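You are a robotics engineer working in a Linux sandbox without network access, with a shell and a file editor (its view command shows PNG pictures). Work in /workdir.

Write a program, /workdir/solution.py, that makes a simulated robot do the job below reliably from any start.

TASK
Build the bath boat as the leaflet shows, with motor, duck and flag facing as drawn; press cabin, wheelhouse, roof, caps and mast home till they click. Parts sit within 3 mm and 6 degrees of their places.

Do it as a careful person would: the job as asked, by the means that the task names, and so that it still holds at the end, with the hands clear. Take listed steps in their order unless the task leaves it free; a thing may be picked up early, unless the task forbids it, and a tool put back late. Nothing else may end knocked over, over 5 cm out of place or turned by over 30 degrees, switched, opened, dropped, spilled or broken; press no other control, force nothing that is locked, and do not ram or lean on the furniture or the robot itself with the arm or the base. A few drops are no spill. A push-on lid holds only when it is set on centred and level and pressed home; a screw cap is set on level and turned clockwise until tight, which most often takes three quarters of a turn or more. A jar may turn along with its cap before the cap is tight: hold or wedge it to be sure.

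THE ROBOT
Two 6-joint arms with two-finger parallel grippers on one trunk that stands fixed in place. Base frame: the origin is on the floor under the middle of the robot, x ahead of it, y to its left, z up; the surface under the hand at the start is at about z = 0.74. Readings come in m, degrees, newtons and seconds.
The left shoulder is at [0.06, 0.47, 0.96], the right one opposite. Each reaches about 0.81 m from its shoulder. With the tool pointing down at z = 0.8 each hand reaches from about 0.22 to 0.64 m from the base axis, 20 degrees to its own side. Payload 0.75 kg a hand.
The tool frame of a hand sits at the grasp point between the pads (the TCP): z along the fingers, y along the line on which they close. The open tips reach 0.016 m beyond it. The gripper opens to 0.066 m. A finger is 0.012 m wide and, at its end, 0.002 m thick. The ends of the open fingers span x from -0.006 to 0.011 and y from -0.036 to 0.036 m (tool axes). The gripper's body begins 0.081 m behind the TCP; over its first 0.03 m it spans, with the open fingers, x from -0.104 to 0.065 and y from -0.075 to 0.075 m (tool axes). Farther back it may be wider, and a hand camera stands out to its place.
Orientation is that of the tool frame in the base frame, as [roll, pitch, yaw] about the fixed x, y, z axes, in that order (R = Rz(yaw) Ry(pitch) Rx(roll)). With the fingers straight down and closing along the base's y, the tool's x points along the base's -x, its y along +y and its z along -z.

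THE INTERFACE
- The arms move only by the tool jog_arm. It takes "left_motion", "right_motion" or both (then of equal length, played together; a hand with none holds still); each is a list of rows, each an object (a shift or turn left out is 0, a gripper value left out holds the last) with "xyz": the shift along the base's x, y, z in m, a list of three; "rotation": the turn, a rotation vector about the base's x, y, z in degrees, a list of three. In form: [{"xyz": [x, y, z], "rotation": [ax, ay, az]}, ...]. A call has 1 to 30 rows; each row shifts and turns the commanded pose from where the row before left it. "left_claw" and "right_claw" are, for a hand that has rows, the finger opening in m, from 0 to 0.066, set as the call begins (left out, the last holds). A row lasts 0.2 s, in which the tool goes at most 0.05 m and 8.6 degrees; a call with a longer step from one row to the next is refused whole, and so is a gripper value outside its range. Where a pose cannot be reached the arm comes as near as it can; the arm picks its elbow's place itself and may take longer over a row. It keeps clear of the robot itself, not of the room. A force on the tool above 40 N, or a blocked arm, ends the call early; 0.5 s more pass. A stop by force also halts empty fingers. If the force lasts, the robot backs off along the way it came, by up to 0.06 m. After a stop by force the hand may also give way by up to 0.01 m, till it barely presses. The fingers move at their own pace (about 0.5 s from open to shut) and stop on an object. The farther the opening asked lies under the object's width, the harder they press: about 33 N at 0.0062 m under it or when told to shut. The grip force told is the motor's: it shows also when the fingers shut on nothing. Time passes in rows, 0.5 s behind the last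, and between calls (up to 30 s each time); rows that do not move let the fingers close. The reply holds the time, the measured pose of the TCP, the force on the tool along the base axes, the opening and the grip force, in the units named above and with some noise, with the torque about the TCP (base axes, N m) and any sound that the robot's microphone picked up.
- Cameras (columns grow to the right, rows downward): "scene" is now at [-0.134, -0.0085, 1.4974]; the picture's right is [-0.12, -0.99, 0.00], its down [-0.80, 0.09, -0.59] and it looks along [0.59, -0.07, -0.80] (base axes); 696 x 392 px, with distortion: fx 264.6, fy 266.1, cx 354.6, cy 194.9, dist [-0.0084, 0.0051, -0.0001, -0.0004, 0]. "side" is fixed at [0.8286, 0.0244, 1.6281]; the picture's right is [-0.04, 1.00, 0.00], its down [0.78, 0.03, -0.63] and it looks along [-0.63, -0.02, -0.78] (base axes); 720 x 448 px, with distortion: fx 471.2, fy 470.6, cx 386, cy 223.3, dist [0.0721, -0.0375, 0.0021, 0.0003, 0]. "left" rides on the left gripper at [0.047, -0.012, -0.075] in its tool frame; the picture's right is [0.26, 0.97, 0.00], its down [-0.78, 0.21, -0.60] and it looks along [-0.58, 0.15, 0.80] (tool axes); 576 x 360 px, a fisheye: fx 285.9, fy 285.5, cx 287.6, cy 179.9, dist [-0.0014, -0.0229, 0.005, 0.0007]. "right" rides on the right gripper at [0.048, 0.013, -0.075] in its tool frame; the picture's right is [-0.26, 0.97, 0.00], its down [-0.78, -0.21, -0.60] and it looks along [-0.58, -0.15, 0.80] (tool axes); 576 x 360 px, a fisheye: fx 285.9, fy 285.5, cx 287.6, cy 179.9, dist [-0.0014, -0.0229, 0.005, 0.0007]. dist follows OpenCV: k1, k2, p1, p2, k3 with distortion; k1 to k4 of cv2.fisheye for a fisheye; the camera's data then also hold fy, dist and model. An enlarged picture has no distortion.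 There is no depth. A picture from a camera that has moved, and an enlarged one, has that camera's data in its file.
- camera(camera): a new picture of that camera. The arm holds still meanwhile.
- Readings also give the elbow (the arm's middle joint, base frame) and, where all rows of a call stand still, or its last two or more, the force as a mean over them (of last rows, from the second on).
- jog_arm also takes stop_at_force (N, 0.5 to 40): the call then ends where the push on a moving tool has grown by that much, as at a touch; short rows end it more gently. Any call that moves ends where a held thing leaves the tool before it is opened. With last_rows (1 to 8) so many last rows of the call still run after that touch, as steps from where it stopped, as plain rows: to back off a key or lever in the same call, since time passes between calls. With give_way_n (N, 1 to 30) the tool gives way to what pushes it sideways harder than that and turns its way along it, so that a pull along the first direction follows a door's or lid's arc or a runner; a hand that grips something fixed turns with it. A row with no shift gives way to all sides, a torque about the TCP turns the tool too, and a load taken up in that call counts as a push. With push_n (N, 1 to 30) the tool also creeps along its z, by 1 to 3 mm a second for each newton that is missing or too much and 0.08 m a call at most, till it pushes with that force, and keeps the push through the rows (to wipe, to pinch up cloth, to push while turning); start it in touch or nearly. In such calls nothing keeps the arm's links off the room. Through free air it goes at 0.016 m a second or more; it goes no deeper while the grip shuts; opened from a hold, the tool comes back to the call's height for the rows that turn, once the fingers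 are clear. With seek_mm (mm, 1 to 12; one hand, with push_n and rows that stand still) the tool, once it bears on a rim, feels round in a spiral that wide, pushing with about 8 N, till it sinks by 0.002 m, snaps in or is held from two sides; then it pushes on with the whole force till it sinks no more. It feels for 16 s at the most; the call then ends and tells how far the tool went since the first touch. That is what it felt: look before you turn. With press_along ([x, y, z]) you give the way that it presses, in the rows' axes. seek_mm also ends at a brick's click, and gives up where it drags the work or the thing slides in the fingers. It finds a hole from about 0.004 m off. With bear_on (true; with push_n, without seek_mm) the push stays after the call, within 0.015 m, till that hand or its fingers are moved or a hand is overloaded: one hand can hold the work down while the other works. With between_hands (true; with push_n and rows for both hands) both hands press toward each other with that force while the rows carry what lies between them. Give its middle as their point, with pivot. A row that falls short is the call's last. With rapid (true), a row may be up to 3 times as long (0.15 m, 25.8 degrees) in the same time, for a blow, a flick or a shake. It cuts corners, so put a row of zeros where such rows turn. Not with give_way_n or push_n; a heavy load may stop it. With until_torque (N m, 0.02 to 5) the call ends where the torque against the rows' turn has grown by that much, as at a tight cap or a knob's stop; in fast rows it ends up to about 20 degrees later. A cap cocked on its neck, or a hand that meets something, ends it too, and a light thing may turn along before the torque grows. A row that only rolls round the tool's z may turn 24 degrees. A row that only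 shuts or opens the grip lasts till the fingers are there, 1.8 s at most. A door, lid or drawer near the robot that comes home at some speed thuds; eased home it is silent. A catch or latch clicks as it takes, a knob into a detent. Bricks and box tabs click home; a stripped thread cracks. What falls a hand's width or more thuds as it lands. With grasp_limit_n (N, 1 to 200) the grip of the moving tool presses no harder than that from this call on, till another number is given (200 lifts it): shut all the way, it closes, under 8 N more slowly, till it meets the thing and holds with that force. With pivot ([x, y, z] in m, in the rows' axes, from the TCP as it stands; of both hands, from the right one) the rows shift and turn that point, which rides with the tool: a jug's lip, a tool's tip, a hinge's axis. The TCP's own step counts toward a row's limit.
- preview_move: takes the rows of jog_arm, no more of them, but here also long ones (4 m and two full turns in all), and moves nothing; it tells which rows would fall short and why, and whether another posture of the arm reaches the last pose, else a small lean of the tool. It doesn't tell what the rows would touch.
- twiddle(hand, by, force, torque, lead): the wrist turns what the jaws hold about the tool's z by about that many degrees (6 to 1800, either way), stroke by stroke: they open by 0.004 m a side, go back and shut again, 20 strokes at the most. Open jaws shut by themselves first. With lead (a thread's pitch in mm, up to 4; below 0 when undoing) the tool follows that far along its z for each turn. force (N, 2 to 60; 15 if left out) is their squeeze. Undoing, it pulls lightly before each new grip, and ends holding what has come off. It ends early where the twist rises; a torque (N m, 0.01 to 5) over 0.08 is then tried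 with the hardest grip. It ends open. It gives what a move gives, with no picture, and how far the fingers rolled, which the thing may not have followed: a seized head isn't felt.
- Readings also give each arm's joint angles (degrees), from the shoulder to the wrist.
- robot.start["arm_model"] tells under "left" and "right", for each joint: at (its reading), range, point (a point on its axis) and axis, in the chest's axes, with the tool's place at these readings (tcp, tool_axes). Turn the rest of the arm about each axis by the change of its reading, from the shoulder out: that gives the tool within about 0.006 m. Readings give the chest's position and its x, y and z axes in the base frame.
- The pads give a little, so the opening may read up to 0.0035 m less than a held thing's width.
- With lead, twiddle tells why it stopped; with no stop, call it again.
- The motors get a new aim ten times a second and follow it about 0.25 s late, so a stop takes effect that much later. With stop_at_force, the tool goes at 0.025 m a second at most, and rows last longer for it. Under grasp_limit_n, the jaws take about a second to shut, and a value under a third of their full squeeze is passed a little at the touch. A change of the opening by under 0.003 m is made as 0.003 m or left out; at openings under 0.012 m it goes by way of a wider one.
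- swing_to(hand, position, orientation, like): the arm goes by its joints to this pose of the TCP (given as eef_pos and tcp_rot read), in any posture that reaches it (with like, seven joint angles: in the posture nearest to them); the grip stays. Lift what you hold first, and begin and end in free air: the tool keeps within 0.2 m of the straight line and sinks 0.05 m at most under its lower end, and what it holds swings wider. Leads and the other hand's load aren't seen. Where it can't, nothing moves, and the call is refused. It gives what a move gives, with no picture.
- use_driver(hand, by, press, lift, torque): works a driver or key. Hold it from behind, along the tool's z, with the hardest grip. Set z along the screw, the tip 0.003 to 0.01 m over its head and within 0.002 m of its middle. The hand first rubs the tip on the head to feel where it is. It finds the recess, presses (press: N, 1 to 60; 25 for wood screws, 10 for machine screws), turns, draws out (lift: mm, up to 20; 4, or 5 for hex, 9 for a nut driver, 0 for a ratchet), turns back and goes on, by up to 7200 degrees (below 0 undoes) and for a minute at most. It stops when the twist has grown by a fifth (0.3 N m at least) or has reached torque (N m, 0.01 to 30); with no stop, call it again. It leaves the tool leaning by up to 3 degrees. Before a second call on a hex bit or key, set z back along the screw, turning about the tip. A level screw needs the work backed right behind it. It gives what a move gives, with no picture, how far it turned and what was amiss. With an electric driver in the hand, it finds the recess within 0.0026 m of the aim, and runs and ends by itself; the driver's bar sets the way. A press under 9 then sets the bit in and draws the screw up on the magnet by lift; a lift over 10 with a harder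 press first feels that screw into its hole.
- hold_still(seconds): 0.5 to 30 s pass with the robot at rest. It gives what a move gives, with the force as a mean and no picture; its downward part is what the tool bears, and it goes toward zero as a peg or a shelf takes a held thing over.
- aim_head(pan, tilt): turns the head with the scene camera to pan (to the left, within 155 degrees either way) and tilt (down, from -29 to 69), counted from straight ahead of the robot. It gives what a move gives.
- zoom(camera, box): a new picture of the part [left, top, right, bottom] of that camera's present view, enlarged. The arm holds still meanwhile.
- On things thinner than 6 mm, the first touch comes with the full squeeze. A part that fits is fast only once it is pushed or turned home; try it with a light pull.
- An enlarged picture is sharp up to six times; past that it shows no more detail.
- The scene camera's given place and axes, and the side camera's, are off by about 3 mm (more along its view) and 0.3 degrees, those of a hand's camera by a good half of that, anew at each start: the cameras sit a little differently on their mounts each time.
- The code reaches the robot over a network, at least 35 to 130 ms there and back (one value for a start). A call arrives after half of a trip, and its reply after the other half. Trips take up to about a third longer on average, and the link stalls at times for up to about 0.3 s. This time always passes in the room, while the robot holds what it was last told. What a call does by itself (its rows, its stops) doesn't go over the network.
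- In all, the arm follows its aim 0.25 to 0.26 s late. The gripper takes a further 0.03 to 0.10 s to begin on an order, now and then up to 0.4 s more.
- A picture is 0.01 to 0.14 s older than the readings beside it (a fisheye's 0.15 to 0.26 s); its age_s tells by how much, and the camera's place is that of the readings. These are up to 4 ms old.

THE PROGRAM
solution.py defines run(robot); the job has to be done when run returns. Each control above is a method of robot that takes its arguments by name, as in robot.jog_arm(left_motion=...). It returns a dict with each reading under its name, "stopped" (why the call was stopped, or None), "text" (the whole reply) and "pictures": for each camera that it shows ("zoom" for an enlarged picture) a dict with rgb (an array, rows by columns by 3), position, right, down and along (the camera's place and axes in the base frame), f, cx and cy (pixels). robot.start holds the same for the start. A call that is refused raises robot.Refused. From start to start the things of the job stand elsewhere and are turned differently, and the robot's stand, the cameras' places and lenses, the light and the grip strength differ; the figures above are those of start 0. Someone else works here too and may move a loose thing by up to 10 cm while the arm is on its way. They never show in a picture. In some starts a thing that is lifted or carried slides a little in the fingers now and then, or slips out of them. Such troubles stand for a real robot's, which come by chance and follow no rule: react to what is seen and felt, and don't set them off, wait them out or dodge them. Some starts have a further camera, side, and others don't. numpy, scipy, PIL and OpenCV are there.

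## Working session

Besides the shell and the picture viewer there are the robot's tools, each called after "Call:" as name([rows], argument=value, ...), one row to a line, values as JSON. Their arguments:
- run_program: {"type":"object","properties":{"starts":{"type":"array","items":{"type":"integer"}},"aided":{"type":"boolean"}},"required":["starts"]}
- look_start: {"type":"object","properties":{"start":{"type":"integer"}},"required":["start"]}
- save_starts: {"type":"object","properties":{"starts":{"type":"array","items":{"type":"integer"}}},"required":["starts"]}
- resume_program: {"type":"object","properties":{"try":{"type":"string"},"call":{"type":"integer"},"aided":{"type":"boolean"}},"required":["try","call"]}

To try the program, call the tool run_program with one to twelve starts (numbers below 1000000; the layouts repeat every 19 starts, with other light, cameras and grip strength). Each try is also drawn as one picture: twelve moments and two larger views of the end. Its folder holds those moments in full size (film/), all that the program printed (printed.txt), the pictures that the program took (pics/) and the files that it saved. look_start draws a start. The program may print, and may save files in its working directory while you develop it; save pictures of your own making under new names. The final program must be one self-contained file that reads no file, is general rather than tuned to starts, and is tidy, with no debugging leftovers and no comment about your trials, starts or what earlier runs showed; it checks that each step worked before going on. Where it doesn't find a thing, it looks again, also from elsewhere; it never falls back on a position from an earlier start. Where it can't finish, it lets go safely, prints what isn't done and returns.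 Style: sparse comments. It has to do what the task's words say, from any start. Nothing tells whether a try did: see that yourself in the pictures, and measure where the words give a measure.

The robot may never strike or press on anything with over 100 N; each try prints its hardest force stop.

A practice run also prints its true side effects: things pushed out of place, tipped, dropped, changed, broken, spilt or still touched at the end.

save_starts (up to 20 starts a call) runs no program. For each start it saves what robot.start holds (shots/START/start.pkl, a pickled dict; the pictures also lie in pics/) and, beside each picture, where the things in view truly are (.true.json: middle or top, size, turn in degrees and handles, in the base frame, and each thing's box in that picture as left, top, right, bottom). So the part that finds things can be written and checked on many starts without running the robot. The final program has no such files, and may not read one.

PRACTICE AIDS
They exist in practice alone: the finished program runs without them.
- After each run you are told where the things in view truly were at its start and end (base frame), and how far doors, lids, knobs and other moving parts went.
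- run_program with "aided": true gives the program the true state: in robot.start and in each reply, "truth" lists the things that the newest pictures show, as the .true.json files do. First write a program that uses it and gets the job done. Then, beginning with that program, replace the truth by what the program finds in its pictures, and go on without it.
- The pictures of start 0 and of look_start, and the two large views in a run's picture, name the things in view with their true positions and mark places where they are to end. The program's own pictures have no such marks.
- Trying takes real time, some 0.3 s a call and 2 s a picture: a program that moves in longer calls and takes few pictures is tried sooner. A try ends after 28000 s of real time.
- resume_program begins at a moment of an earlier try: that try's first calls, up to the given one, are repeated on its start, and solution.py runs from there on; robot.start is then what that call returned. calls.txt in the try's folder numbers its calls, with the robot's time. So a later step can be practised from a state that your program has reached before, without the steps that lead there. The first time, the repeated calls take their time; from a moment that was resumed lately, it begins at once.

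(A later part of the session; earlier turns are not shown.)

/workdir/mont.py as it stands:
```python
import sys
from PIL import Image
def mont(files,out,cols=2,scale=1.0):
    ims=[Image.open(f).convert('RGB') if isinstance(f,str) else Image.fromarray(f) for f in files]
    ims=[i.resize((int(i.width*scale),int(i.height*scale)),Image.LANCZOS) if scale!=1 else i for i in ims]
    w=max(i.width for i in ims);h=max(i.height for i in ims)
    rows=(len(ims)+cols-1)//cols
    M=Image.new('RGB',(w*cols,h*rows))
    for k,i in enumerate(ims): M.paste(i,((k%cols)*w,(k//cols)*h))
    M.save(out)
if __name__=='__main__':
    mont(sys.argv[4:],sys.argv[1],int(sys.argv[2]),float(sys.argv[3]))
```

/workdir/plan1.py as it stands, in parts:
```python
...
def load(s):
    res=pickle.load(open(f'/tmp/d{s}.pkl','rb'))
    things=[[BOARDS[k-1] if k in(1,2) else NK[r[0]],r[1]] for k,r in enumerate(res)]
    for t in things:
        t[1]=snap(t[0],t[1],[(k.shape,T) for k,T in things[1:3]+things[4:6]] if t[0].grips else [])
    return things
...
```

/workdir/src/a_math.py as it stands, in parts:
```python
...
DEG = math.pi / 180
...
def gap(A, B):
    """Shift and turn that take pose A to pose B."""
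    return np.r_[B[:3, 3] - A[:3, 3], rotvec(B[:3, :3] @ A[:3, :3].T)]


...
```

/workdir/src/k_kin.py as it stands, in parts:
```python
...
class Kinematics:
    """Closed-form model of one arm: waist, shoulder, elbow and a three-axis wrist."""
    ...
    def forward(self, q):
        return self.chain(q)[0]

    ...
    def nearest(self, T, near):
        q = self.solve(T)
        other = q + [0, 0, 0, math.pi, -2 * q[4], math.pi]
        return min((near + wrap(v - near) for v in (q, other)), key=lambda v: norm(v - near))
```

```bash
cd /workdir; cat hooks.py mk.sh lg.sh lk.py exp/ik.py exp/limit.py; ls runs
```

```text
# ---- dev hooks
import pickle, time, traceback, os
from PIL import Image
np.set_printoptions(precision=2, suppress=True, linewidth=220)
LOG = open("log.txt", "w")
STATE = dict(n=0, calls=0, fits=[], reply=None)
def log(*a): print(f"[{STATE['calls']}]", *a, file=LOG, flush=True)
class Proxy:
    def __init__(s, robot): s._r = robot; s.start = robot.start; s.Refused = robot.Refused
    def __getattr__(s, name):
        f = getattr(s._r, name)
        def call(**k):
            STATE['calls'] += 1
            r = f(**k); STATE['reply'] = r
            if name == 'jog_arm':
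                known = ('time_s', 'left_', 'right_', 'chest', 'head pan', 'left joints', 'right joints')
                extra = [l for l in r['text'].split('\n') if not l.startswith(known)]
                if extra or r['stopped']: log('   TEXT', r['stopped'], extra)
            return r
        return call
def wrap_method(cls, name, after=None, before=None):
    old = getattr(cls, name)
    def new(self, *a, **k):
        if before: before(self, *a, **k)
        r = old(self, *a, **k)
        if after: after(self, r, *a, **k)
        return r
    setattr(cls, name, new)
def mmdeg(d): return np.round(d[:3] / MM, 1).tolist(), np.round(d[3:] / DEG, 1).tolist()
def after_follow(s, r, path, pace=0.04, push=None):
    e = gap(s.kin.forward(path[-1]), s.kin.forward(s.tool.q))
    log(f"  {s.name[0]} go p{np.round(s.tool.T[:3, 3], 4).tolist()} off", *mmdeg(e), 'F', s.force.tolist(), f'w{s.width * 1000:.1f}',
        '' if push is None else f'push {push}', 'q', np.round(s.tool.q / DEG).astype(int).tolist() if pace > .02 else ''.join('-0+'[int(t) + 1] for t in s.taken))
wrap_method(Arm, 'follow', after_follow)
wrap_method(Arm, 'grip', lambda s, r, w: log(f"  {s.name[0]} grip {w * 1000:.1f} -> {s.width * 1000:.1f} F", s.force.tolist(), STATE['reply'][s.name + '_finger_force']))
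def after_track(s, fit, view, camera, group, hiding):
    if fit is None: return
    name = getattr(group[0], 'name', 'fingers')
    STATE['fits'].append((name, fit, view.project(fit.outline.P)[0] if False else fit.outline.locate(fit.drawing.view)[1] * view.f / fit.drawing.view.f, group))
    log(f"    fit {name:12} {'ok ' if fit.taken else 'BAD'} e{fit.edges:.2f} p{fit.paint:.1f} n{fit.length} m{fit.change @ fit.prior @ fit.change:.0f}", *mmdeg(fit.change))
wrap_method(Bench, 'track', after_track)
def before_look(s, arm, *focus):
    STATE['fits'] = []; STATE['n'] += 1; log(f"  LOOK {STATE['n']} {arm.name[0]}", [t.name for t in focus])
    STATE['t0'] = time.process_time()
TRUE = {'hull': 'toy boat hull', 'motor': 'clockwork motor', 'ballast': 'ballast weight', 'paddle wheel': 'paddle wheel', 'cabin': 'boat cabin', 'deck': 'upper deck', 'duck': 'duck captain', 'wheelhouse': 'wheelhouse', 'roof': 'wheelhouse roof', 'funnel': 'boat funnel', 'cap': 'funnel cap', 'life ring': 'toy life ring', 'mast': 'flag mast'}
def after_look(s, seen, arm, *focus):
    view = s.view; view.T = arm.camera.T
    im = np.ascontiguousarray(view.rgb).copy()
    im = cv2.resize(im, None, fx=1.5, fy=1.5, interpolation=cv2.INTER_CUBIC)
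    taken = {id(g[0]): f.taken for _, f, _, g in STATE['fits']}
    items = [t for t in s.things if t.known and t is not s.arms[arm is s.arms[0]].held] + arm.fingers
    for t in items:
        if visible_share(view, [t.body], []) == 0: continue
        o = Drawing(view, [t.body] + in_line(view, t.body, [u.body for u in items if u is not t]), 1, 200).outline(120)
        col = {True: (0, 255, 0), False: (255, 0, 0), None: (0, 255, 255)}[taken.get(id(t))]
        for p in (view.project(o.P)[0] + .5) * 1.5 - .5:
            cv2.circle(im, (int(p[0] * 16), int(p[1] * 16)), 10, col, -1, cv2.LINE_AA, 4)
    cv2.putText(im, f"{STATE['n']} {arm.name} call {STATE['calls']}", (3, 16), 0, 0.6, (255, 255, 0), 2)
    Image.fromarray(im).save(f"look{STATE['n']:03d}.jpg", quality=88)
    pickle.dump(dict(T=view.T, f=view.f, centre=view.centre, arm=arm.name, width=arm.width, tool=arm.tool.T, q=arm.tool.q, call=STATE['calls'],
                     jpg=cv2.imencode('.png', view.rgb)[1], truth=STATE['reply'].get('truth'), held=arm.held and s.things.index(arm.held),
                     things=[(t.name, t.T, t.known, t.built) for t in s.things]), open(f"look{STATE['n']:03d}.pkl", 'wb'))
    tr = STATE['reply'].get('truth') or []
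    for t in set(focus) & set(seen):
        c = [u for u in tr if u['name'] == TRUE[t.name]]
        H = t.relative_to(arm.tool); sd = np.sqrt(np.diag(H @ s.belief.P @ H.T))
        u = min(c, key=lambda u: norm(u['centre'] - t.middle)) if c else None
        log(f"    = {t.name} at", np.round(t.middle, 4).tolist(), f"yaw {heading(t.T) / DEG:.1f} tilt {angle(t.T[:3, 2], EZ) / DEG:.1f} sd", *mmdeg(sd),
            *(['true', u['centre'], u['yaw'], u['tilt']] if u else []))
    if s.caution: log('    offsets', arm.tool.offsets / DEG, 'cam', *mmdeg(gap(arm.mount, arm.camera.local)), f"cpu {time.process_time() - STATE['t0']:.1f}")
wrap_method(Bench, 'look', after_look, before_look)
wrap_method(Bench, 'search', lambda s, r, view, t, *a: log('  search', t.name, t.known, np.round(t.middle, 3).tolist(), f"tilt {angle(t.T[:3, 2], EZ) / DEG:.0f}"))
wrap_method(Bench, 'find_again', lambda s, r, view, arm, t: log('    find_again', t.name, r))
def after_overview(s, view): Image.fromarray(view.rgb).save(f"over{STATE['calls']:04d}.jpg", quality=85)
wrap_method(Bench, 'overview', after_overview)
_trouble = Trouble.__init__
def trouble_init(s, *a): log('TROUBLE', *a); _trouble(s, *a)
Trouble.__init__ = trouble_init
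def after_plan(s, m, part, seat):
    log(f"PLAN {part.name} {m.arm.name} final {m.final} cost {m.cost:.1f} lean {angle((part.T @ m.grasp)[:3, 2], -EZ) / DEG:.0f}->{angle((m.goal @ m.grasp)[:3, 2], -EZ) / DEG:.0f} w{m.width * 1000:.0f} goal", np.round(m.goal[:3, 3], 3).tolist(), 'hold' * bool(s.hold), f't {STATE["reply"]["time_s"] if "time_s" in STATE["reply"] else 0}')
if 'Builder' in globals():
    wrap_method(Builder, 'next_move', after_plan)
    wrap_method(Builder, 'pick', None, lambda s, p, m: log('PICK', p.name))
    wrap_method(Builder, 'put', lambda s, r, *a: log('PUT done, clicked', r), lambda s, p, m, seat: log('PUT', p.name))
    wrap_method(Builder, 'sits', lambda s, r, p, seat: log('SITS', p.name, r, *mmdeg(s.misfit(p, seat))))
    wrap_method(Builder, 'install', lambda s, r, seat: STATE.setdefault('done', []).append(seat.kind.name))
    def before_bear(s, arm, aim, height, *a): log(f'  bear down from {height() * 1000:.1f}'); STATE['height'] = height
    def after_bear(s, r, arm, aim, height, *a): log(f'  bear down end {height() * 1000:.1f} clicked {r}'); STATE['height'] = None
    wrap_method(Builder, 'bear_down', after_bear, before_bear)
    def after_steer(s, r, goal, point=np.zeros(3), *a, **k):
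        if r: log('      miss', *mmdeg(s.miss(goal, point, s.tool.q)[0]), f"h {STATE['height']() * 1000:.1f}" if STATE.get('height') else '')
    wrap_method(Arm, 'steer', after_steer)
    def after_held(s, r, arm, *more): log('    in hand', *mmdeg(gap(inv(s.hold.grasp), arm.held.local)))
    wrap_method(Builder, 'see_held', after_held)
for extra in globals().get('MORE_HOOKS', []): extra()
_run = run
def run(robot):
    t0 = time.time()
    try: _run(Proxy(robot))
    except Exception: log(traceback.format_exc()); print(traceback.format_exc()[-700:])
    print(f"done {len(STATE.get('done', []))} calls {STATE['calls']} looks {STATE['n']} real {time.time() - t0:.0f}s cpu {time.process_time():.0f}s")
#!/bin/bash
# dev build: pieces, an optional override, hooks
cd /workdir; cat src/*.py $1 hooks.py > solution.py; python -c "import ast;ast.parse(open('solution.py').read())"
#!/bin/bash
# lg.sh run from to : log lines between two calls
awk -v a=$2 -v b=$3 '{n=substr($1,2)+0; if(n>=a&&n<=b)print}' /workdir/runs/$1/log.txt | sed -e 's/, / /g' -e 's/-0\.0\b/0/g' -e 's/\b0\.0\b/0/g' -e 's/  */ /g'
from dev import *
NK={k.name:k for k in KINDS.values()}
def look(run,n):
    d=pickle.load(open(glob.glob(f'/workdir/runs/{run}')[0]+f'/look{n:03d}.pkl','rb'))
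    rgb=cv2.imdecode(d['jpg'],1)
    d['view']=View(dict(rgb=rgb,f=d['f'],cx=d['centre'][0]+.5,cy=d['centre'][1]+.5),d['T'])
    d['fingers']=[(FINGERS[s],d['tool']@pose(s*d['width']/2*EY)) for s in(1,-1)]
    d['bodies']=[(NK[n].shape,T) for n,T,k,b in d['things']]
    return d
def run(robot):
    b = Bench(robot); out = []
    rel = Relief([(STAND, np.eye(4)), (UNSEEN, np.eye(4))])
    L, R = b.arms
    L.fly(pose([0.29, 0.02, 0.9], rz(1.5) @ DOWN), rel, 0)
    R.fly(pose([0.36, -0.25, 0.9], rz(.5) @ DOWN), rel, 0)
    def both(steps, rows=1, still=3, tag=''):
        k = {}
        for a, d in zip(b.arms, steps):
            a.command = moved(a.command, d)
            k[a.name + '_motion'] = [{'xyz': (d[:3] / rows).tolist(), 'rotation': np.degrees(d[3:] / rows).tolist()}] * rows + [STILL] * still
        r = robot.jog_arm(**k)
        for a in b.arms:
            a.read(r); out.append((tag, a.name, a.command, a.tool.q, a.force, np.array(r[a.name + '_wrist_torque'])))
    def radial(a): return unit((a.reading[:3, 3] - a.kin.shoulder) * [1, 1, 0])
    def centre():
        for _ in range(2):
            steps = []
            for a in b.arms:
                tau = -a.kin.jacobian(a.tool.q).T @ np.r_[a.force, out[-2 + (a is R)][5]]
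                o = a.kin.nearest(a.command, a.tool.q) - tau / STIFFNESS
                steps.append(gap(a.command, a.kin.forward(o)))
            both(steps, 2, 3, 'centre')
    both([np.zeros(6)] * 2, tag='zero'); centre()
    for tag, step, n, rows in (('rad', .25, 8, 1), ('rad4', .8, 3, 4), ('ver', .3, 5, 1), ('tan', .15, 4, 1), ('pitch', .05, 5, 1)):
        for s in [1] * n + [-1] * 2 * n + [1] * n:
            both([s * step * (np.r_[radial(a), 0, 0, 0] * MM if tag[:3] == 'rad' else np.r_[EZ, 0, 0, 0] * MM if tag == 'ver' else np.r_[np.cross(EZ, radial(a)), 0, 0, 0] * MM if tag == 'tan' else np.r_[0, 0, 0, np.cross(EZ, radial(a))] * DEG) for a in b.arms], rows, 3, tag)
    for a in b.arms: a.order = a.kin.nearest(a.command, a.tool.q)
    for s in [1] * 14 + [-1] * 18:
        both([np.r_[radial(a), 0, 0, 0] * MM * s for a in b.arms], 2, 2, 'slide')
    pickle.dump(out, open('out.pkl', 'wb'))
STEPS_ALL=STEPS; LIMIT=4
def build(self):
    self.survey(); self.tour(); self.caution = 0; self.berth()
    for seat in STEPS[:LIMIT]: self.install(seat)
Builder.build=build
002_start0
003_start0
003_start1
003_start2
003_start3
004_start0
004_start15
004_start7
004_start9
005_start1
005_start4
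006_start1
007_start0
007_start1
007_start2
007_start3
007_start4
007_start5
007_start6
007_start7
007_start8
007_start9
008_start10
008_start11
008_start12
008_start13
008_start14
008_start15
008_start16
008_start17
008_start18
009_start0
009_start10
010_start0
010_start10
011_start0
```

```bash
cd /workdir; cat src/d_view.py src/e_fit.py src/f_find.py; cat dev.py
```

```text
# ---------------------------------------------------------------- seeing

def spread(counts):
    """For runs of these lengths: which run each item is in, and its place in that run."""
    run = np.repeat(np.arange(len(counts)), counts)
    return run, np.arange(len(run)) - np.repeat(np.cumsum(counts) - counts, counts)


class View:
    """An undistorted picture, and the pose of its camera (x right, y down, z ahead)."""

    def __init__(self, picture, T=None, gain=None):
        self.rgb = np.asarray(picture["rgb"])
        self.f = float(picture["f"])
        self.centre = np.array([picture["cx"], picture["cy"]], float) - 0.5
        self.size = np.array(self.rgb.shape[1::-1])
        self.T = camera_pose(picture) if T is None else T
        self.gain = gain or exposure_gain(self.rgb)
        self.smooth = cv2.GaussianBlur(self.rgb.astype(np.float32), (0, 0), 0.8) * self.gain
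        self.cache = {}

    def reduced(self, k):
        k = 2 ** (round(2 * math.log2(max(1, k))) / 2)
        if k > 1 and k not in self.cache:
            cx, cy = (self.centre + 0.5) / k
            rgb = cv2.resize(self.rgb, None, fx=1 / k, fy=1 / k, interpolation=cv2.INTER_AREA)
            self.cache[k] = View(dict(rgb=rgb, f=self.f / k, cx=cx, cy=cy), self.T, self.gain)
        view = self.cache.get(k, self)
        view.T = self.T
        return view

    def bins(self):
        if "bins" not in self.cache:
            self.cache["bins"] = colour_bin(self.smooth)
        return self.cache["bins"]

    def project(self, P):
        P = (P - self.T[:3, 3]) @ self.T[:3, :3]
        return P[..., :2] / np.maximum(P[..., 2:], 1e-3) * self.f + self.centre, P[..., 2]

    def ray(self, uv):
        d = (np.asarray(uv, float) - self.centre) / self.f
        return np.concatenate([d, np.ones_like(d[..., :1])], -1) @ self.T[:3, :3].T

    def on_plane(self, uv, z):
        d = self.ray(uv)
        return self.T[:3, 3] + d * ((z - self.T[2, 3]) / np.minimum(d[..., 2:], -1e-3))

    def holds(self, uv, border=0):
        return np.all((uv >= border) & (uv <= self.size - 1 - border), axis=-1)

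    def sample(self, image, uv):
        return cv2.remap(image, uv.astype(np.float32), None, cv2.INTER_LINEAR,
                         borderMode=cv2.BORDER_REPLICATE)

    def grain(self):
        """Edge direction at each pixel as a doubled angle, fading out where the edge is faint."""
        if "grain" not in self.cache:
            gx, gy = (cv2.Sobel(self.smooth, cv2.CV_32F, *d, scale=1 / 8) for d in ((1, 0), (0, 1)))
            terms = np.dstack([(gx * gx - gy * gy).sum(2), 2 * (gx * gy).sum(2), (gx * gx + gy * gy).sum(2)])
            terms = cv2.GaussianBlur(terms, (0, 0), 0.7)
            self.cache["grain"] = (terms[..., 0] + 1j * terms[..., 1]) / (terms[..., 2] + 6 * self.noise() ** 2 + 36)
        return self.cache["grain"]

    def noise(self):
        if "noise" not in self.cache:
            rows = self.smooth[::max(1, self.size[1] // 40)]
            step = np.linalg.norm(rows[:, 2:] - rows[:, :-2], axis=2) / 2
            self.cache["noise"] = max(0.3, float(np.percentile(step, 40)))
        return self.cache["noise"]


def camera_pose(picture):
    axes = np.array([picture["right"], picture["down"], picture["along"]]).T
    return pose(picture["position"], Rotation.from_matrix(axes).as_matrix())


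def stitched(tiles):
    """One picture from enlargements of the same camera's view."""
    f = np.mean([t["f"] for t in tiles])
    spans = [(np.array([[0, 0], t["rgb"].shape[1::-1]]) - [t["cx"], t["cy"]]) * f / t["f"] for t in tiles]
    corner = np.floor(np.min(spans, (0, 1)))
    rgb = np.zeros((*np.ceil(np.max(spans, (0, 1)) - corner).astype(int)[::-1], 3), np.uint8)
    for tile, span in zip(tiles, spans):
        (x0, y0), (x1, y1) = np.round(span - corner).astype(int)
        k = tile["f"] / f
        start = (corner + [x0, y0] + 0.5) * k + [tile["cx"], tile["cy"]] - 0.5
        rgb[y0:y1, x0:x1] = cv2.warpAffine(tile["rgb"], np.c_[np.eye(2) * k, start], (x1 - x0, y1 - y0), None,
                                           cv2.INTER_CUBIC | cv2.WARP_INVERSE_MAP, cv2.BORDER_REPLICATE)
    return dict(tiles[0], rgb=rgb, f=f, cx=-corner[0], cy=-corner[1])


class Drawing:
    """What a view would show of these (shape, pose) bodies, round the first `own` of them."""

    def __init__(self, view, bodies, own=1, limit=300):
        self.view, self.bodies, self.own = view, bodies, own
        self.seen = [view.project(apply(T, s.points)) for s, T in bodies]
        self.front = [s.normals @ apply(inv(T), view.T[:3, 3]) > s.offsets + 1e-7 for s, T in bodies]
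        uv = np.vstack([uv for uv, _ in self.seen[:own]])
        self.corner = np.clip(np.floor(uv.min(0)) - 6, 0, view.size - 2)
        extent = np.clip(np.ceil(uv.max(0)) + 6, self.corner + 2, view.size) - self.corner
        self.scale = min(2.0, limit / math.sqrt(extent.prod()))
        self.w, self.h = (extent * self.scale).astype(int) + 1
        parts = []
        for k, ((s, _), (uv, z), front) in enumerate(zip(bodies, self.seen, self.front)):
            faces = np.flatnonzero(front & (z[s.quads].min(1) > 0.004))
            parts.append(((uv[s.quads[faces]] - self.corner) * self.scale, 1 / z[s.quads[faces]],
                          np.full(len(faces), k), s.patches[faces] + 1000 * k, s.colours[faces]))
        uv, near, body, patch, colour = (np.concatenate(p) for p in zip(*parts))
        self.face, self.near = self.rasterise(uv, near)
        self.body, self.patch, self.colour = (np.r_[a, -1] for a in (body, patch, colour))

    def rasterise(self, uv, near):
        x, y = uv[..., 0], uv[..., 1]
        ax, ay, an = (v[:, 2] - v[:, 0] for v in (x, y, near))
        bx, by, bn = (v[:, 3] - v[:, 1] for v in (x, y, near))
        det = ax * by - ay * bx
        top = np.clip(np.ceil(y.min(1)), 0, self.h).astype(int)
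        rows = np.clip(np.floor(y.max(1)) + 1, 0, self.h).astype(int) - top
        f, row = spread(np.where((np.abs(det) > 1e-6) & (x.max(1) >= 0) & (x.min(1) < self.w), rows, 0))
        row = row + top[f]
        x0, y0, x1, y1 = x[f], y[f], np.roll(x, -1, 1)[f], np.roll(y, -1, 1)[f]
        t = (row[:, None] - y0) / np.where(y1 == y0, 1e-12, y1 - y0)
        cut, crosses = x0 + t * (x1 - x0), (t >= 0) & (t <= 1)
        left = np.clip(np.ceil(np.where(crosses, cut, 1e9).min(1)), 0, self.w).astype(int)
        right = np.clip(np.floor(np.where(crosses, cut, -1e9).max(1)) + 1, 0, self.w).astype(int)
        per_x, per_y = (an * by - ay * bn)[f] / det[f], (ax * bn - an * bx)[f] / det[f]
        start = near[f, 0] + per_x * (left - x0[:, 0]) + per_y * (row - y0[:, 0])
        span, i = spread(np.maximum(right - left, 0))
        keys = (((start[span] + per_x[span] * i) * 1e6).astype(np.int64) << 16) + (f + 1)[span]
        depth = np.zeros(self.h * self.w, np.int64)
        np.maximum.at(depth, (row * self.w + left)[span] + i, keys)
        depth = depth.reshape(self.h, self.w)
        return (depth & 0xFFFF) - 1, (depth >> 16) / 1e6

    def at(self, uv):
        x, y = np.moveaxis(np.round((uv - self.corner) * self.scale).astype(int), -1, 0)
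        x, y = np.clip(x, 0, self.w - 1), np.clip(y, 0, self.h - 1)
        return self.face[y, x], 1 / np.maximum(self.near[y, x], 1e-3)

    def inside(self, count):
        """Evenly spread pixels of the own bodies, and their paints."""
        body = self.body[self.face]
        y, x = np.nonzero((body >= 0) & (body < self.own))
        pick = (np.arange(min(count, len(x))) * (0.618034 if len(x) > count else 1 / max(1, len(x))) % 1 * len(x)).astype(int)
        uv = np.c_[x[pick], y[pick]] / self.scale + self.corner
        return np.minimum(np.round(uv).astype(int), self.view.size - 1), self.colour[self.face[y[pick], x[pick]]]

    def outline(self, count=400):
        """Evenly spaced points on the visible creases and contours."""
        found = []
        for k in range(self.own):
            (s, T), (uv, z), front = self.bodies[k], self.seen[k], self.front[k]
            a, b, f, g = s.edges.T
            e = np.flatnonzero(((s.creased & (front[f] | front[g])) | (front[f] != front[g]))
                               & (np.minimum(z[a], z[b]) > 0.01))
            found.append((apply(T, s.points[a[e]]), apply(T, s.points[b[e]]), uv[b[e]] - uv[a[e]],
                          np.full(len(e), k), e, s.patches[s.edges[e, 2:]] + 1000 * k))
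        A, B, run, body, edge, beside = (np.concatenate(p) for p in zip(*found))
        lengths = np.linalg.norm(run, axis=1)
        ends = np.cumsum(lengths)
        marks = np.arange(0.3, lengths.sum(), max(1.0, lengths.sum() / (5 * count)))
        e = np.searchsorted(ends, marks)
        t = 1 - (ends[e] - marks) / lengths[e]
        P = A[e] + t[:, None] * (B[e] - A[e])
        uv, z = self.view.project(P)
        across = run[e][:, ::-1] * [1, -1] / lengths[e, None]
        pixel = max(1.0, 1 / self.scale)
        face, depth = self.at(uv[:, None] + across[:, None] * (pixel * np.array([-1.1, 1.1, -3.5, 3.5]))[:, None])
        slack = 0.0002 + 3 * pixel * z / self.view.f
        patch, behind = self.patch[face[:, :2]], (depth[:, :2] - z[:, None]) / slack[:, None]
        mine = (patch[:, :, None] == beside[e, None]).any(2) & (np.abs(behind) < 1 + 0.004 / slack[:, None])
        ok = self.view.holds(uv, 3) & (patch[:, 0] != patch[:, 1]) & (mine | (behind > -1.5)).all(1)
        ok &= (mine | ((np.abs(behind) < 1) & (self.body[face[:, :2]] == body[e, None]))).any(1)
        ok &= ((self.colour[face] != HAND) | (self.body[face] < self.own)).all(1)
        keep = np.flatnonzero(ok)
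        keep = keep[np.linspace(0, len(keep) - 1, min(count, len(keep))).astype(int)]
        e = e[keep]
        return Outline(P[keep], unit(B[e] - A[e]), self.colour[face[keep, 2:]], body[e], edge[e], t[keep],
                       patch[keep] == self.patch[face[keep, 2:]])


class Outline:
    def __init__(self, P, along, colours, body, edge, t, alone):
        self.P, self.along, self.colours, self.body = P, along, colours, body
        self.edge, self.t, self.alone = edge, t, alone

    def locate(self, view, T=np.eye(4)):
        P = apply(T, self.P)
        uv, z = view.project(P)
        run = unit(view.project(P + 1e-4 * self.along @ T[:3, :3].T)[0] - uv)
        return P, uv, z, run[:, ::-1] * [1, -1]


def edge_candidates(view, uv, across, reach, colours=None, keep=4):
    """The likeliest edges along each point's normal: their offsets in pixels and their weights."""
    steps = np.arange(-reach - 3, reach + 4, dtype=float)
    line = uv[:, None] + across[:, None] * steps[:, None]
    side = across[:, None, ::-1] * [1.3, -1.3]
    a, b = view.sample(view.smooth, line + side), view.sample(view.smooth, line - side)
    profile = (a + b + view.sample(view.smooth, line)) / 3
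    rise = np.linalg.norm(profile[:, 2:] - profile[:, :-2], axis=2) / 2
    drift = np.linalg.norm((a - b)[:, 1:-1], axis=2) / 2.6
    before, here, after = rise[:, 1:-3], rise[:, 2:-2], rise[:, 3:-1]
    floor = 2.2 * view.noise() + 0.5
    weight = here ** 2 / (here ** 2 + floor ** 2) * (here / (here + 6)) ** 0.5
    weight *= (here ** 2 / (here ** 2 + drift[:, 2:-2] ** 2 + 1e-6)) ** 4
    weight *= (here >= before) & (here > after) & view.holds(line[:, 3:-3], 1)
    if colours is not None:
        weight *= colour_agreement(view, line, colours)
    offset = steps[3:-3] + 0.5 * (before - after) / np.minimum(before - 2 * here + after, -1e-6)
    best = np.argsort(-weight, 1)[:, :keep]
    weight = np.take_along_axis(weight, best, 1)
    return np.where(weight > 0, np.take_along_axis(offset, best, 1), 0), weight


def sensitivity(view, P, uv, z, across, pivot):
    """Pixels along each normal per shift and turn of the bodies about the pivot."""
    n = np.c_[across, -(across * (uv - view.centre)).sum(1) / view.f] * (view.f / z)[:, None]
    n = n @ view.T[:3, :3].T
    return np.c_[n, np.cross(P - pivot, n)]


def best_shift(view, bodies, others, reach):
    """The shift in the picture, within reach pixels, at which edges and paints suit these bodies best.

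    Returns its score and the bodies turned about the camera to lie there."""
    drawing = Drawing(view, bodies + others, len(bodies), 70)
    outline = drawing.outline(90)
    if len(outline.P) < 15:
        return -9.0, bodies
    _, uv, _, across = outline.locate(view)
    spots, paints = drawing.inside(70)
    steps = np.arange(-reach, reach + 1)

    def around(image, uv):
        x, y = (np.clip(np.round(uv[:, k, None]).astype(int) + steps, 0, view.size[k] - 1) for k in (0, 1))
        return image.take(y[:, :, None] * view.size[0] + x[:, None, :])

    doubled = (across[:, 0] - 1j * across[:, 1]) ** 2
    score = np.einsum("nyx,n->yx", around(view.grain(), uv), doubled.astype(np.complex64)).real / len(uv)
    score += PAINT_WEIGHT * colour_odds().take(around(view.bins(), spots) + paints[:, None, None] * BINS ** 3).mean(0)
    y, x = np.unravel_index(score.argmax(), score.shape)
    M = about(view.T[:3, 3] / MM, align(view.ray(uv.mean(0)), view.ray(uv.mean(0) + steps[[x, y]])))
    return float(score.max()), [(s, M @ T) for s, T in bodies]


class Fit:
    """Moves a group of bodies, as one, until their outline lies on the picture's edges.

    doubt is how far off they may be: a covariance of three shifts and three turns about the first one's middle."""

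    def __init__(self, view, bodies, doubt, others=(), reach=8, guess=None, count=300):
        self.start, self.others = bodies, list(others)
        self.pivot = middle(*bodies[0])
        self.prior = np.linalg.inv(doubt)
        self.change, self.information = np.zeros(6), np.zeros((6, 6))
        self.edges, self.paint, self.length = 0.0, -4.0, 0
        if guess is not None:
            shape, T = bodies[0]
            self.change = np.r_[middle(shape, guess) - self.pivot, gap(T, guess)[3:]]
        rounds = [(view.reduced(k), 5, count // 2) for k in (8, 4, 4, 2) if reach > 3.5 * k]
        rounds += [(view, r, count) for r in (6, 3)[reach < 5:]]
        if all(self.step(*r) for r in rounds):
            spots, paints = self.drawing.inside(1500)
            self.paint = float(colour_odds()[paints, view.bins()[spots[:, 1], spots[:, 0]]].mean())

    @property
    def score(self):
        return self.edges + PAINT_WEIGHT * self.paint

    @property
    def bodies(self):
        M = pose(self.pivot + self.change[:3], rot(self.change[3:])) @ pose(-self.pivot)
        return [(s, M @ T) for s, T in self.start]

    @property
    def T(self):
        return self.bodies[0][1]

    def step(self, view, reach, count):
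        self.drawing = Drawing(view, self.bodies + self.others, len(self.start), 130 if reach > 4 else 260)
        self.outline = o = self.drawing.outline(count)
        self.length = len(o.P)
        if self.length < 12:
            self.edges = 0.0
            return False
        P, uv, z, across = o.locate(view)
        offset, weight = edge_candidates(view, uv, across, reach, o.colours)
        J = sensitivity(view, P, uv, z, across, self.pivot + self.change[:3])
        trust = np.where(o.alone.all(1), 1.0, 0.5) * min(1.0, 60 / len(P))
        x = np.zeros(6)
        for blur in np.geomspace(reach * 0.55, max(0.6, reach * 0.13), 9):
            near = weight * np.exp(-0.5 * ((offset - (J @ x)[:, None]) / blur) ** 2)
            total = near.sum(1) + 1e-9
            target = (near * offset).sum(1) / total
            w = trust * total / (total + 0.12) / blur ** 2
            self.information = J.T @ (J * w[:, None])
            x = np.linalg.solve(self.information + self.prior, J.T @ (w * target) - self.prior @ self.change)
        self.change = np.r_[self.change[:3] + x[:3], rotvec(rot(x[3:]) @ rot(self.change[3:]))]
        self.J, self.weights, self.residual = J, w, target - J @ x
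        matched = (weight * np.exp(-0.5 * ((offset - (J @ x)[:, None]) / 0.9) ** 2)).max(1)
        plain = np.where(o.colours[:, 0] == o.colours[:, 1], 0.5, 1.0) * trust
        self.edges = float(matched @ plain / plain.sum())
        return True


# ---------------------------------------------------------------- finding things

TABLE = 0.74
BOARD_TOP = TABLE + 0.008
FLAT = [kind.shape for kind in (*BOARDS, TRAY)]


def doubts(shift, rise, tilt, turn):
    return np.diag(np.square([shift * MM, shift * MM, rise * MM, tilt * DEG, tilt * DEG, turn * DEG]))


def region(x0, x1, y0, y1):
    return lambda P: (P[..., 0] > x0) & (P[..., 0] < x1) & (P[..., 1] > y0) & (P[..., 1] < y1)


def ground(P, bodies, grown=0.0):
    """The height of the table, or of a board on it, under these points."""
    z = np.full(P.shape[:-1], TABLE)
    for shape, T in bodies:
        if shape in FLAT:
            z[np.all(np.abs(apply(inv(T), P)[..., :2]) < shape.high[:2] + grown, -1)] = BOARD_TOP
    return z


def grounded(view, shape, T, others):
    """The pose slid along its line of sight until it touches what is under it."""
    sight = middle(shape, T) - view.T[:3, 3]
    for _ in range(2):
        P = apply(T, shape.convex)
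        T = shifted(T, sight * (ground(P, others, -0.003) - P[:, 2]).max() / min(sight[2], -0.2 * norm(sight)))
    return T


def likely_places(view, kind, others, allowed, count):
    """Spots on the table where there is much of the kind's paint and edges that nothing known explains."""
    pixel = view.project(view.on_plane(view.size / 2, TABLE))[1] / view.f
    size = np.cbrt(np.prod(kind.shape.high - kind.shape.low) * max(1.0, kind.shape.radius / 0.05))
    small = view.reduced(np.clip(size / pixel / 14, 1, 8))
    grid = np.dstack(np.meshgrid(*(np.arange(n) for n in small.size)))
    places = small.on_plane(grid, TABLE + 0.015)
    covered, lined = np.zeros((2, *grid.shape[:2]), np.uint8)
    for shape, T in others:
        uv = small.project(apply(T, shape.points))[0].clip(-5000, 5000).round().astype(np.int32)
        cv2.polylines(lined, list(uv[shape.quads]), True, 1, 6)
        for quad in uv[shape.quads] if shape not in FLAT[:2] else ():
            cv2.fillConvexPoly(covered, quad, 1)
    free = allowed(places) & (cv2.dilate(covered, np.ones((3, 3))) == 0)
    width = size / pixel * small.f / view.f
    paint = np.maximum(colour_odds()[kind.paint][small.bins()], 0) * free
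    interest = cv2.GaussianBlur(paint, (0, 0), width * 0.35)
    if kind.shape.radius < 0.1:
        interest *= cv2.GaussianBlur(np.abs(small.grain()) ** 4 * (free & (lined == 0)), (0, 0), width * 0.35)
    peaks = np.flatnonzero((interest == cv2.dilate(interest, np.ones((int(width * 0.7) | 1,) * 2))) & (interest > 0.01))
    return places.reshape(-1, 3)[peaks[np.argsort(-interest.ravel()[peaks])[:count]]]


def lying_poses(kind, place, others):
    shape = kind.shape
    round_it = level(circle(0.025, n=16), 0)
    slope = ground(place + round_it, others) @ np.cross(round_it, EZ)
    leans = [rot(unit(slope) * a * DEG) for a in (0, 15, 30)[:3 if norm(slope) > 1e-6 and shape.radius < 0.03 else 1]]
    for down in kind.rests:
        upright = abs(down[2]) > 0.99
        yaws = np.arange(0, 359 / (kind.folds if upright else 1), 6 if shape.radius > 0.1 else 15)
        for yaw, lean in itertools.product(yaws if kind.grips else range(-12, 13, 3), leans if upright else leans[:1]):
            R = lean @ rz(yaw * DEG) @ align(down, -EZ)
            height = -((shape.convex - shape.middle) @ R[2]).min()
            yield pose([*place[:2], TABLE + 0.004 + height] - R @ shape.middle, R)


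def best_twin(view, kind, fit, doubt, others, margin=0.0):
    """The fit, or that of a pose that looks nearly the same if the picture clearly prefers it."""
    rivals = [Fit(view, [(kind.shape, fit.T @ turn)], doubt, others, 6) for turn in kind.twins]
    return max([fit, *rivals], key=lambda f: f.edges + 0.6 * f.paint + margin * (f is fit))


def fit_near(view, kind, place, others):
    """The best fit of a kind, lying in any way, round a place."""
    shape = kind.shape
    radius = shape.radius * view.f / view.project(place)[1]
    hiding = [(s, T) for s, T in others if s is STAND or s in FINGERS.values()
              or (s not in FLAT and norm(middle(s, T) - place) < s.radius + 1.5 * shape.radius + 0.02)]
    if shape in FLAT:
        hiding.append((TABLE_TOP, np.eye(4)))
    small = view.reduced(radius / (45 if shape.radius > 0.1 else 32 if shape.radius > 0.04 else 20))
    guesses = sorted((best_shift(small, [(shape, T)], hiding, 19) for T in lying_poses(kind, place, others)), key=lambda g: -g[0])
    doubt = doubts(20, 6, 0.6, 15) if shape.radius > 0.1 else doubts(20, 2, 15, 15)

    def fitted(T, reach, count):
        return Fit(view, [(shape, grounded(view, shape, T, others))], doubt, hiding, reach, count=count)

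    fit = max((fitted(bodies[0][1], 3 * view.f / small.f + 3, 200) for _, bodies in guesses[:6]), key=lambda f: f.score)
    return best_twin(view, kind, fitted(fit.T, 8, 300), doubt, hiding) if fit.edges > 0.25 else fit


def apart(shape, T, others):
    centre, thinnest = middle(shape, T), (shape.high - shape.low).min()
    return all(norm(middle(s, S) - centre) > 0.012
               and np.linalg.norm(apply(S, surface(s, 6)) - centre, axis=1).min() > min(0.35 * thinnest, 0.008)
               for s, S in others if s.radius < 0.14 and s not in FINGERS.values())


def find(view, kind, others, allowed, count=10, wrong=()):
    """The best fit of a kind among the allowed places, or None where nothing looks like it."""
    best = None
    for place in likely_places(view, kind, others, allowed, count):
        fit = fit_near(view, kind, place, others)
        fresh = all(norm(middle(kind.shape, fit.T) - spot) > 0.012 for spot in wrong)
        if fresh and apart(kind.shape, fit.T, others) and (best is None or fit.score > best.score):
            best = fit
            if best.edges > 0.5 and best.score > 0.7:
                break
    return best
import os,sys,pickle,time,json,glob
from PIL import Image
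for _f in sorted(glob.glob('/workdir/src/*.py')): exec(compile(open(_f).read(),_f,'exec'))
from mont import mont
np.set_printoptions(precision=2,suppress=True,linewidth=200)
def overlay(view,outs,size=420,pad=12,box=None,cols=((0,255,255),(255,0,255),(0,255,0),(255,255,0)),r=6):
    uvs=[view.project(o.P)[0] if hasattr(o,'P') else o for o in outs]
    al=np.vstack(uvs)
    if len(al)==0: al=np.array([[0,0],view.size])
    lo,hi=(al.min(0)-pad,al.max(0)+pad) if box is None else (np.array(box[:2]),np.array(box[2:]))
    c=(lo+hi)/2;a=(hi-lo).max()/2;s=size/(2*a)
    im=cv2.warpAffine(view.rgb,np.array([[s,0,-s*(c[0]-a)],[0,s,-s*(c[1]-a)]]),(size,size),flags=cv2.INTER_CUBIC)
    for k,uv in enumerate(uvs):
        for p in (uv-(c-a))*s:
            cv2.circle(im,(int(p[0]*16),int(p[1]*16)),r,cols[k%len(cols)],-1,cv2.LINE_AA,4)
    return im
def label(im,t):
    im=np.ascontiguousarray(im)
    cv2.putText(im,t,(3,13),0,0.45,(0,0,0),3);cv2.putText(im,t,(3,13),0,0.45,(255,255,255),1);return im
KINDS={'toy boat hull':HULL,'clockwork motor':MOTOR,'ballast weight':BALLAST,'paddle wheel':WHEEL,'boat cabin':CABIN,'upper deck':DECK,'duck captain':DUCK,'wheelhouse':WHEELHOUSE,'wheelhouse roof':ROOF,'boat funnel':FUNNEL,'funnel cap':CAP,'toy life ring':RING,'flag mast':MAST,'boat parts board':BOARDS[0],'boat trim board':BOARDS[1]}
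```

```bash
cd /workdir; cat > t.py <<'E'
from dev import *
out=pickle.load(open('runs/011_start0/out.pkl','rb'))
st=pickle.load(open('shots/0/start.pkl','rb'))
np.set_printoptions(precision=2,suppress=True,linewidth=200)
for name in ('left','right'):
    kin=Kinematics(st['arm_model'][name],st['chest position'])
    n=0
    for tag,a,cmd,q,F,tau in out:
        if a!=name: continue
        n+=1
        if n>6: break
        o=kin.nearest(cmd,q)
        g=gap(kin.forward(q),cmd)
        print(tag,a,'cmd',cmd[:3,3]*1000,'gap',g[:3]*1000,g[3:]/DEG,'q',q/DEG,'o-q',(o-q)/DEG,F)
E
python t.py; cat runs/011_start0/printed.txt | head -20; head -20 runs/011_start0/calls.txt
```

```text
zero left cmd [267.69  -7.22 881.66] gap [ -39.31  -55.92 -126.94] [-3.21  0.81 25.4 ] q [ -60.07   28.29   59.38    1.1    94.07 -133.62] o-q [ -5.88   8.86   9.32  -2.55 -20.81 -30.92] [-2.18  4.18 -0.22]
centre left cmd [267.28  -4.48 880.79] gap [ -39.52  -55.18 -127.91] [-3.11  0.66 25.36] q [ -60.09   28.32   59.33    1.4    94.65 -133.62] o-q [ -5.83   8.83   9.52  -2.7  -20.85 -30.9 ] [-5.96 10.77 -4.2 ]
centre left cmd [264.66   1.51 876.29] gap [ -40.14  -54.29 -128.21] [-2.6   0.17 25.33] q [ -60.07   28.28   60.26    1.58   95.32 -133.63] o-q [ -5.82   9.12   9.07  -2.95 -20.41 -30.83] [ 1.79 -3.12  2.47]
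rad left cmd [264.79   1.29 876.29] gap [ -39.81  -54.81 -128.01] [-2.71  0.08 25.43] q [ -60.08   28.3    60.26    1.59   95.43 -133.54] o-q [ -5.81   9.14   8.98  -2.96 -20.48 -30.92] [-0.74  1.02  0.84]
rad left cmd [264.91   1.07 876.29] gap [ -39.69  -55.03 -127.91] [-2.71  0.08 25.43] q [ -60.08   28.3    60.28    1.59   95.41 -133.54] o-q [ -5.8    9.19   8.86  -2.96 -20.42 -30.92] [-2.52  4.54 -0.72]
rad left cmd [265.04   0.86 876.29] gap [ -39.56  -55.24 -127.81] [-2.71  0.08 25.43] q [ -60.08   28.3    60.3     1.59   95.39 -133.54] o-q [ -5.8    9.25   8.75  -2.96 -20.36 -30.91] [-2.28  4.5  -0.79]
zero right cmd [ 358.65 -247.35  895.4 ] gap [-0.25  0.35 -9.3 ] [-1.37 -0.4   0.11] q [ 36.53   9.06 109.31   0.24  60.9    7.41] o-q [ 0.79  1.15  0.41 -1.55 -1.04  1.44] [1.52 0.73 4.4 ]
centre right cmd [ 360.26 -246.55  898.27] gap [ 1.06  1.65 -6.33] [-0.88 -0.75  0.09] q [ 36.55   9.07 109.31   0.01  60.91   7.64] o-q [ 0.72  0.85  0.19 -1.34 -1.1   1.29] [-0.25 -0.75  2.06]
centre right cmd [ 360.39 -247.49  898.96] gap [ 1.39  0.71 -5.24] [-1.04 -0.78  0.12] q [ 36.57   9.08 109.38   0.01  60.83   7.66] o-q [ 0.66  0.74  0.11 -1.51 -0.83  1.28] [3.12 1.68 2.17]
rad right cmd [ 360.6  -247.34  898.96] gap [ 1.8   0.96 -5.14] [-0.99 -0.86  0.12] q [ 36.56   9.11 109.36   0.02  60.92   7.65] o-q [ 0.66  0.75  0.07 -1.52 -0.9   1.28] [0.17 0.69 0.83]
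rad right cmd [ 360.8  -247.19  898.96] gap [ 1.9   1.31 -4.84] [-0.99 -0.86  0.12] q [ 36.53   9.13 109.4    0.02  60.86   7.62] o-q [ 0.69  0.77 -0.02 -1.52 -0.83  1.32] [-1.12 -0.09  0.32]
rad right cmd [ 361.   -247.05  898.96] gap [ 1.6   2.05 -4.74] [-0.87 -0.68  0.12] q [ 36.52   9.11 109.46  -0.22  60.75   7.73] o-q [ 0.7   0.84 -0.14 -1.28 -0.71  1.2 ] [0.89 0.86 0.98]
done 0 calls 139 looks 0 real 158s cpu 1s
1 3.1 s jog_arm
2 3.9 s jog_arm
3 6.5 s jog_arm
4 8.7 s jog_arm
5 10.1 s jog_arm
6 11.7 s jog_arm
7 13.2 s jog_arm
8 14.6 s jog_arm
9 16.0 s jog_arm
10 17.4 s jog_arm
11 18.8 s jog_arm
12 20.1 s jog_arm
13 21.5 s jog_arm
14 22.9 s jog_arm
15 24.3 s jog_arm
16 25.7 s jog_arm
17 27.1 s jog_arm
18 28.4 s jog_arm
19 29.8 s jog_arm
20 31.2 s jog_arm
```

```bash
cd /workdir; head -20 runs/011_start0/log.txt | cut -c1-700; grep -h TEXT runs/010_*/log.txt | cut -c1-400 | head -20
```

```text
[1]    TEXT None ['left hand out of reach, approached as far as the arm can: row 12 (row 12: the arm would meet the other arm; short by 0.013 m and 4.0 degrees)']
[1]   l go p[0.3074, 0.0496, 1.0089] off [17.4, 29.6, 8.9] [2.1, 0.0, -12.5] F [-6.4, 10.7, -3.6] w65.9  q [-60, 28, 60, 1, 94, -133]
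[2]    TEXT None ['left hand out of reach, approached as far as the arm can: row 1 (row 1: the arm would meet the other arm; short by 0.005 m and 0.0 degrees)']
[2]   l go p[0.3071, 0.0493, 1.0089] off [17.1, 29.3, 108.9] [2.1, 0.1, -12.3] F [-2.7, 6.1, -0.9] w65.9  q [-60, 28, 60, 1, 94, -134]
[3]   r go p[0.3594, -0.2531, 0.9993] off [-0.6, -3.1, -0.7] [0.4, 1.4, -0.1] F [9.87, 7.48, 2.76] w65.9  q [35, 4, 97, 1, 80, 7]
[4]   r go p[0.3592, -0.2476, 0.9051] off [-0.8, 2.4, 5.1] [0.6, -0.5, 0.4] F [1.81, 0.83, 4.63] w65.9  q [37, 9, 109, 0, 61, 7]
[267]    TEXT None ['left hand out of reach, approached as far as the arm can: row 6 (row 6: the arm is stretched; short by 0.011 m and 1.0 degrees)']
[296]    TEXT None ["left hand out of reach, approached as far as the arm can: row 11 (row 11: the arm can't take that pose from this posture; short by 0.018 m and 4.0 degrees)"]
[297]    TEXT None ["left hand out of reach, approached as far as the arm can: row 1 (row 1: the arm can't take that pose from this posture; short by 0.009 m and 3.0 degrees)"]
[300]    TEXT None ['left hand out of reach, approached as far as the arm can: row 8 (row 8: joint 5 at its end (1 is at the shoulder); short by 0.014 m and 5.0 degrees)']
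[301]    TEXT None ['left hand out of reach, approached as far as the arm can: row 1 (row 1: joint 5 at its end (1 is at the shoulder); short by 0.014 m and 6.0 degrees)']
[303]    TEXT None ['left hand out of reach, approached as far as the arm can: row 3 (row 3: joint 5 at its end (1 is at the shoulder); short by 0.006 m and 3.0 degrees)']
[305]    TEXT None ['left hand out of reach, approached as far as the arm can: row 21 (row 21: the arm is stretched; short by 0.01 m and 4.0 degrees)']
[306]    TEXT None ['left hand out of reach, approached as far as the arm can: row 1 (row 1: the arm is stretched; short by 0.01 m and 6.0 degrees)']
[308]    TEXT None ['left hand out of reach, approached as far as the arm can: row 3 (row 3: the arm is stretched; short by 0.007 m and 7.0 degrees)']
[309]    TEXT None ['left hand out of reach, approached as far as the arm can: row 1 (row 1: the arm is stretched; short by 0.01 m and 6.0 degrees)']
[311]    TEXT None ['left hand out of reach, approached as far as the arm can: row 20 (row 20: joint 4 at its end (1 is at the shoulder); short by 0.01 m and 3.0 degrees)']
[312]    TEXT None ['left hand out of reach, approached as far as the arm can: row 5 (row 5: joint 4 at its end (1 is at the shoulder); short by 0.022 m and 9.0 degrees)']
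[314]    TEXT None ['left hand out of reach, approached as far as the arm can: row 3 (row 3: joint 4 at its end (1 is at the shoulder); short by 0.008 m and 3.0 degrees)']
[315]    TEXT None ['left hand out of reach, approached as far as the arm can: row 1 (row 1: joint 4 at its end (1 is at the shoulder); short by 0.005 m and 5.0 degrees)']
[316]    TEXT None ['left hand out of reach, approached as far as the arm can: row 1 (row 1: joint 4 at its end (1 is at the shoulder); short by 0.007 m and 8.0 degrees)']
[317]    TEXT None ['left hand out of reach, approached as far as the arm can: row 1 (row 1: joint 4 at its end (1 is at the shoulder); short by 0.007 m and 8.0 degrees)']
[318]    TEXT None ['left hand out of reach, approached as far as the arm can: row 1 (row 1: joint 4 at its end (1 is at the shoulder); short by 0.018 m and 7.0 degrees)']
[320]    TEXT None ['left hand out of reach, approached as far as the arm can: row 3 (row 3: joint 4 at its end (1 is at the shoulder); short by 0.007 m and 3.0 degrees)']
[321]    TEXT None ['left hand out of reach, approached as far as the arm can: row 2 (row 2: joint 4 at its end (1 is at the shoulder); short by 0.022 m and 9.0 degrees)']
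[322]    TEXT None ['left hand out of reach, approached as far as the arm can: row 1 (row 1: joint 4 at its end (1 is at the shoulder); short by 0.011 m and 7.0 degrees)']
```

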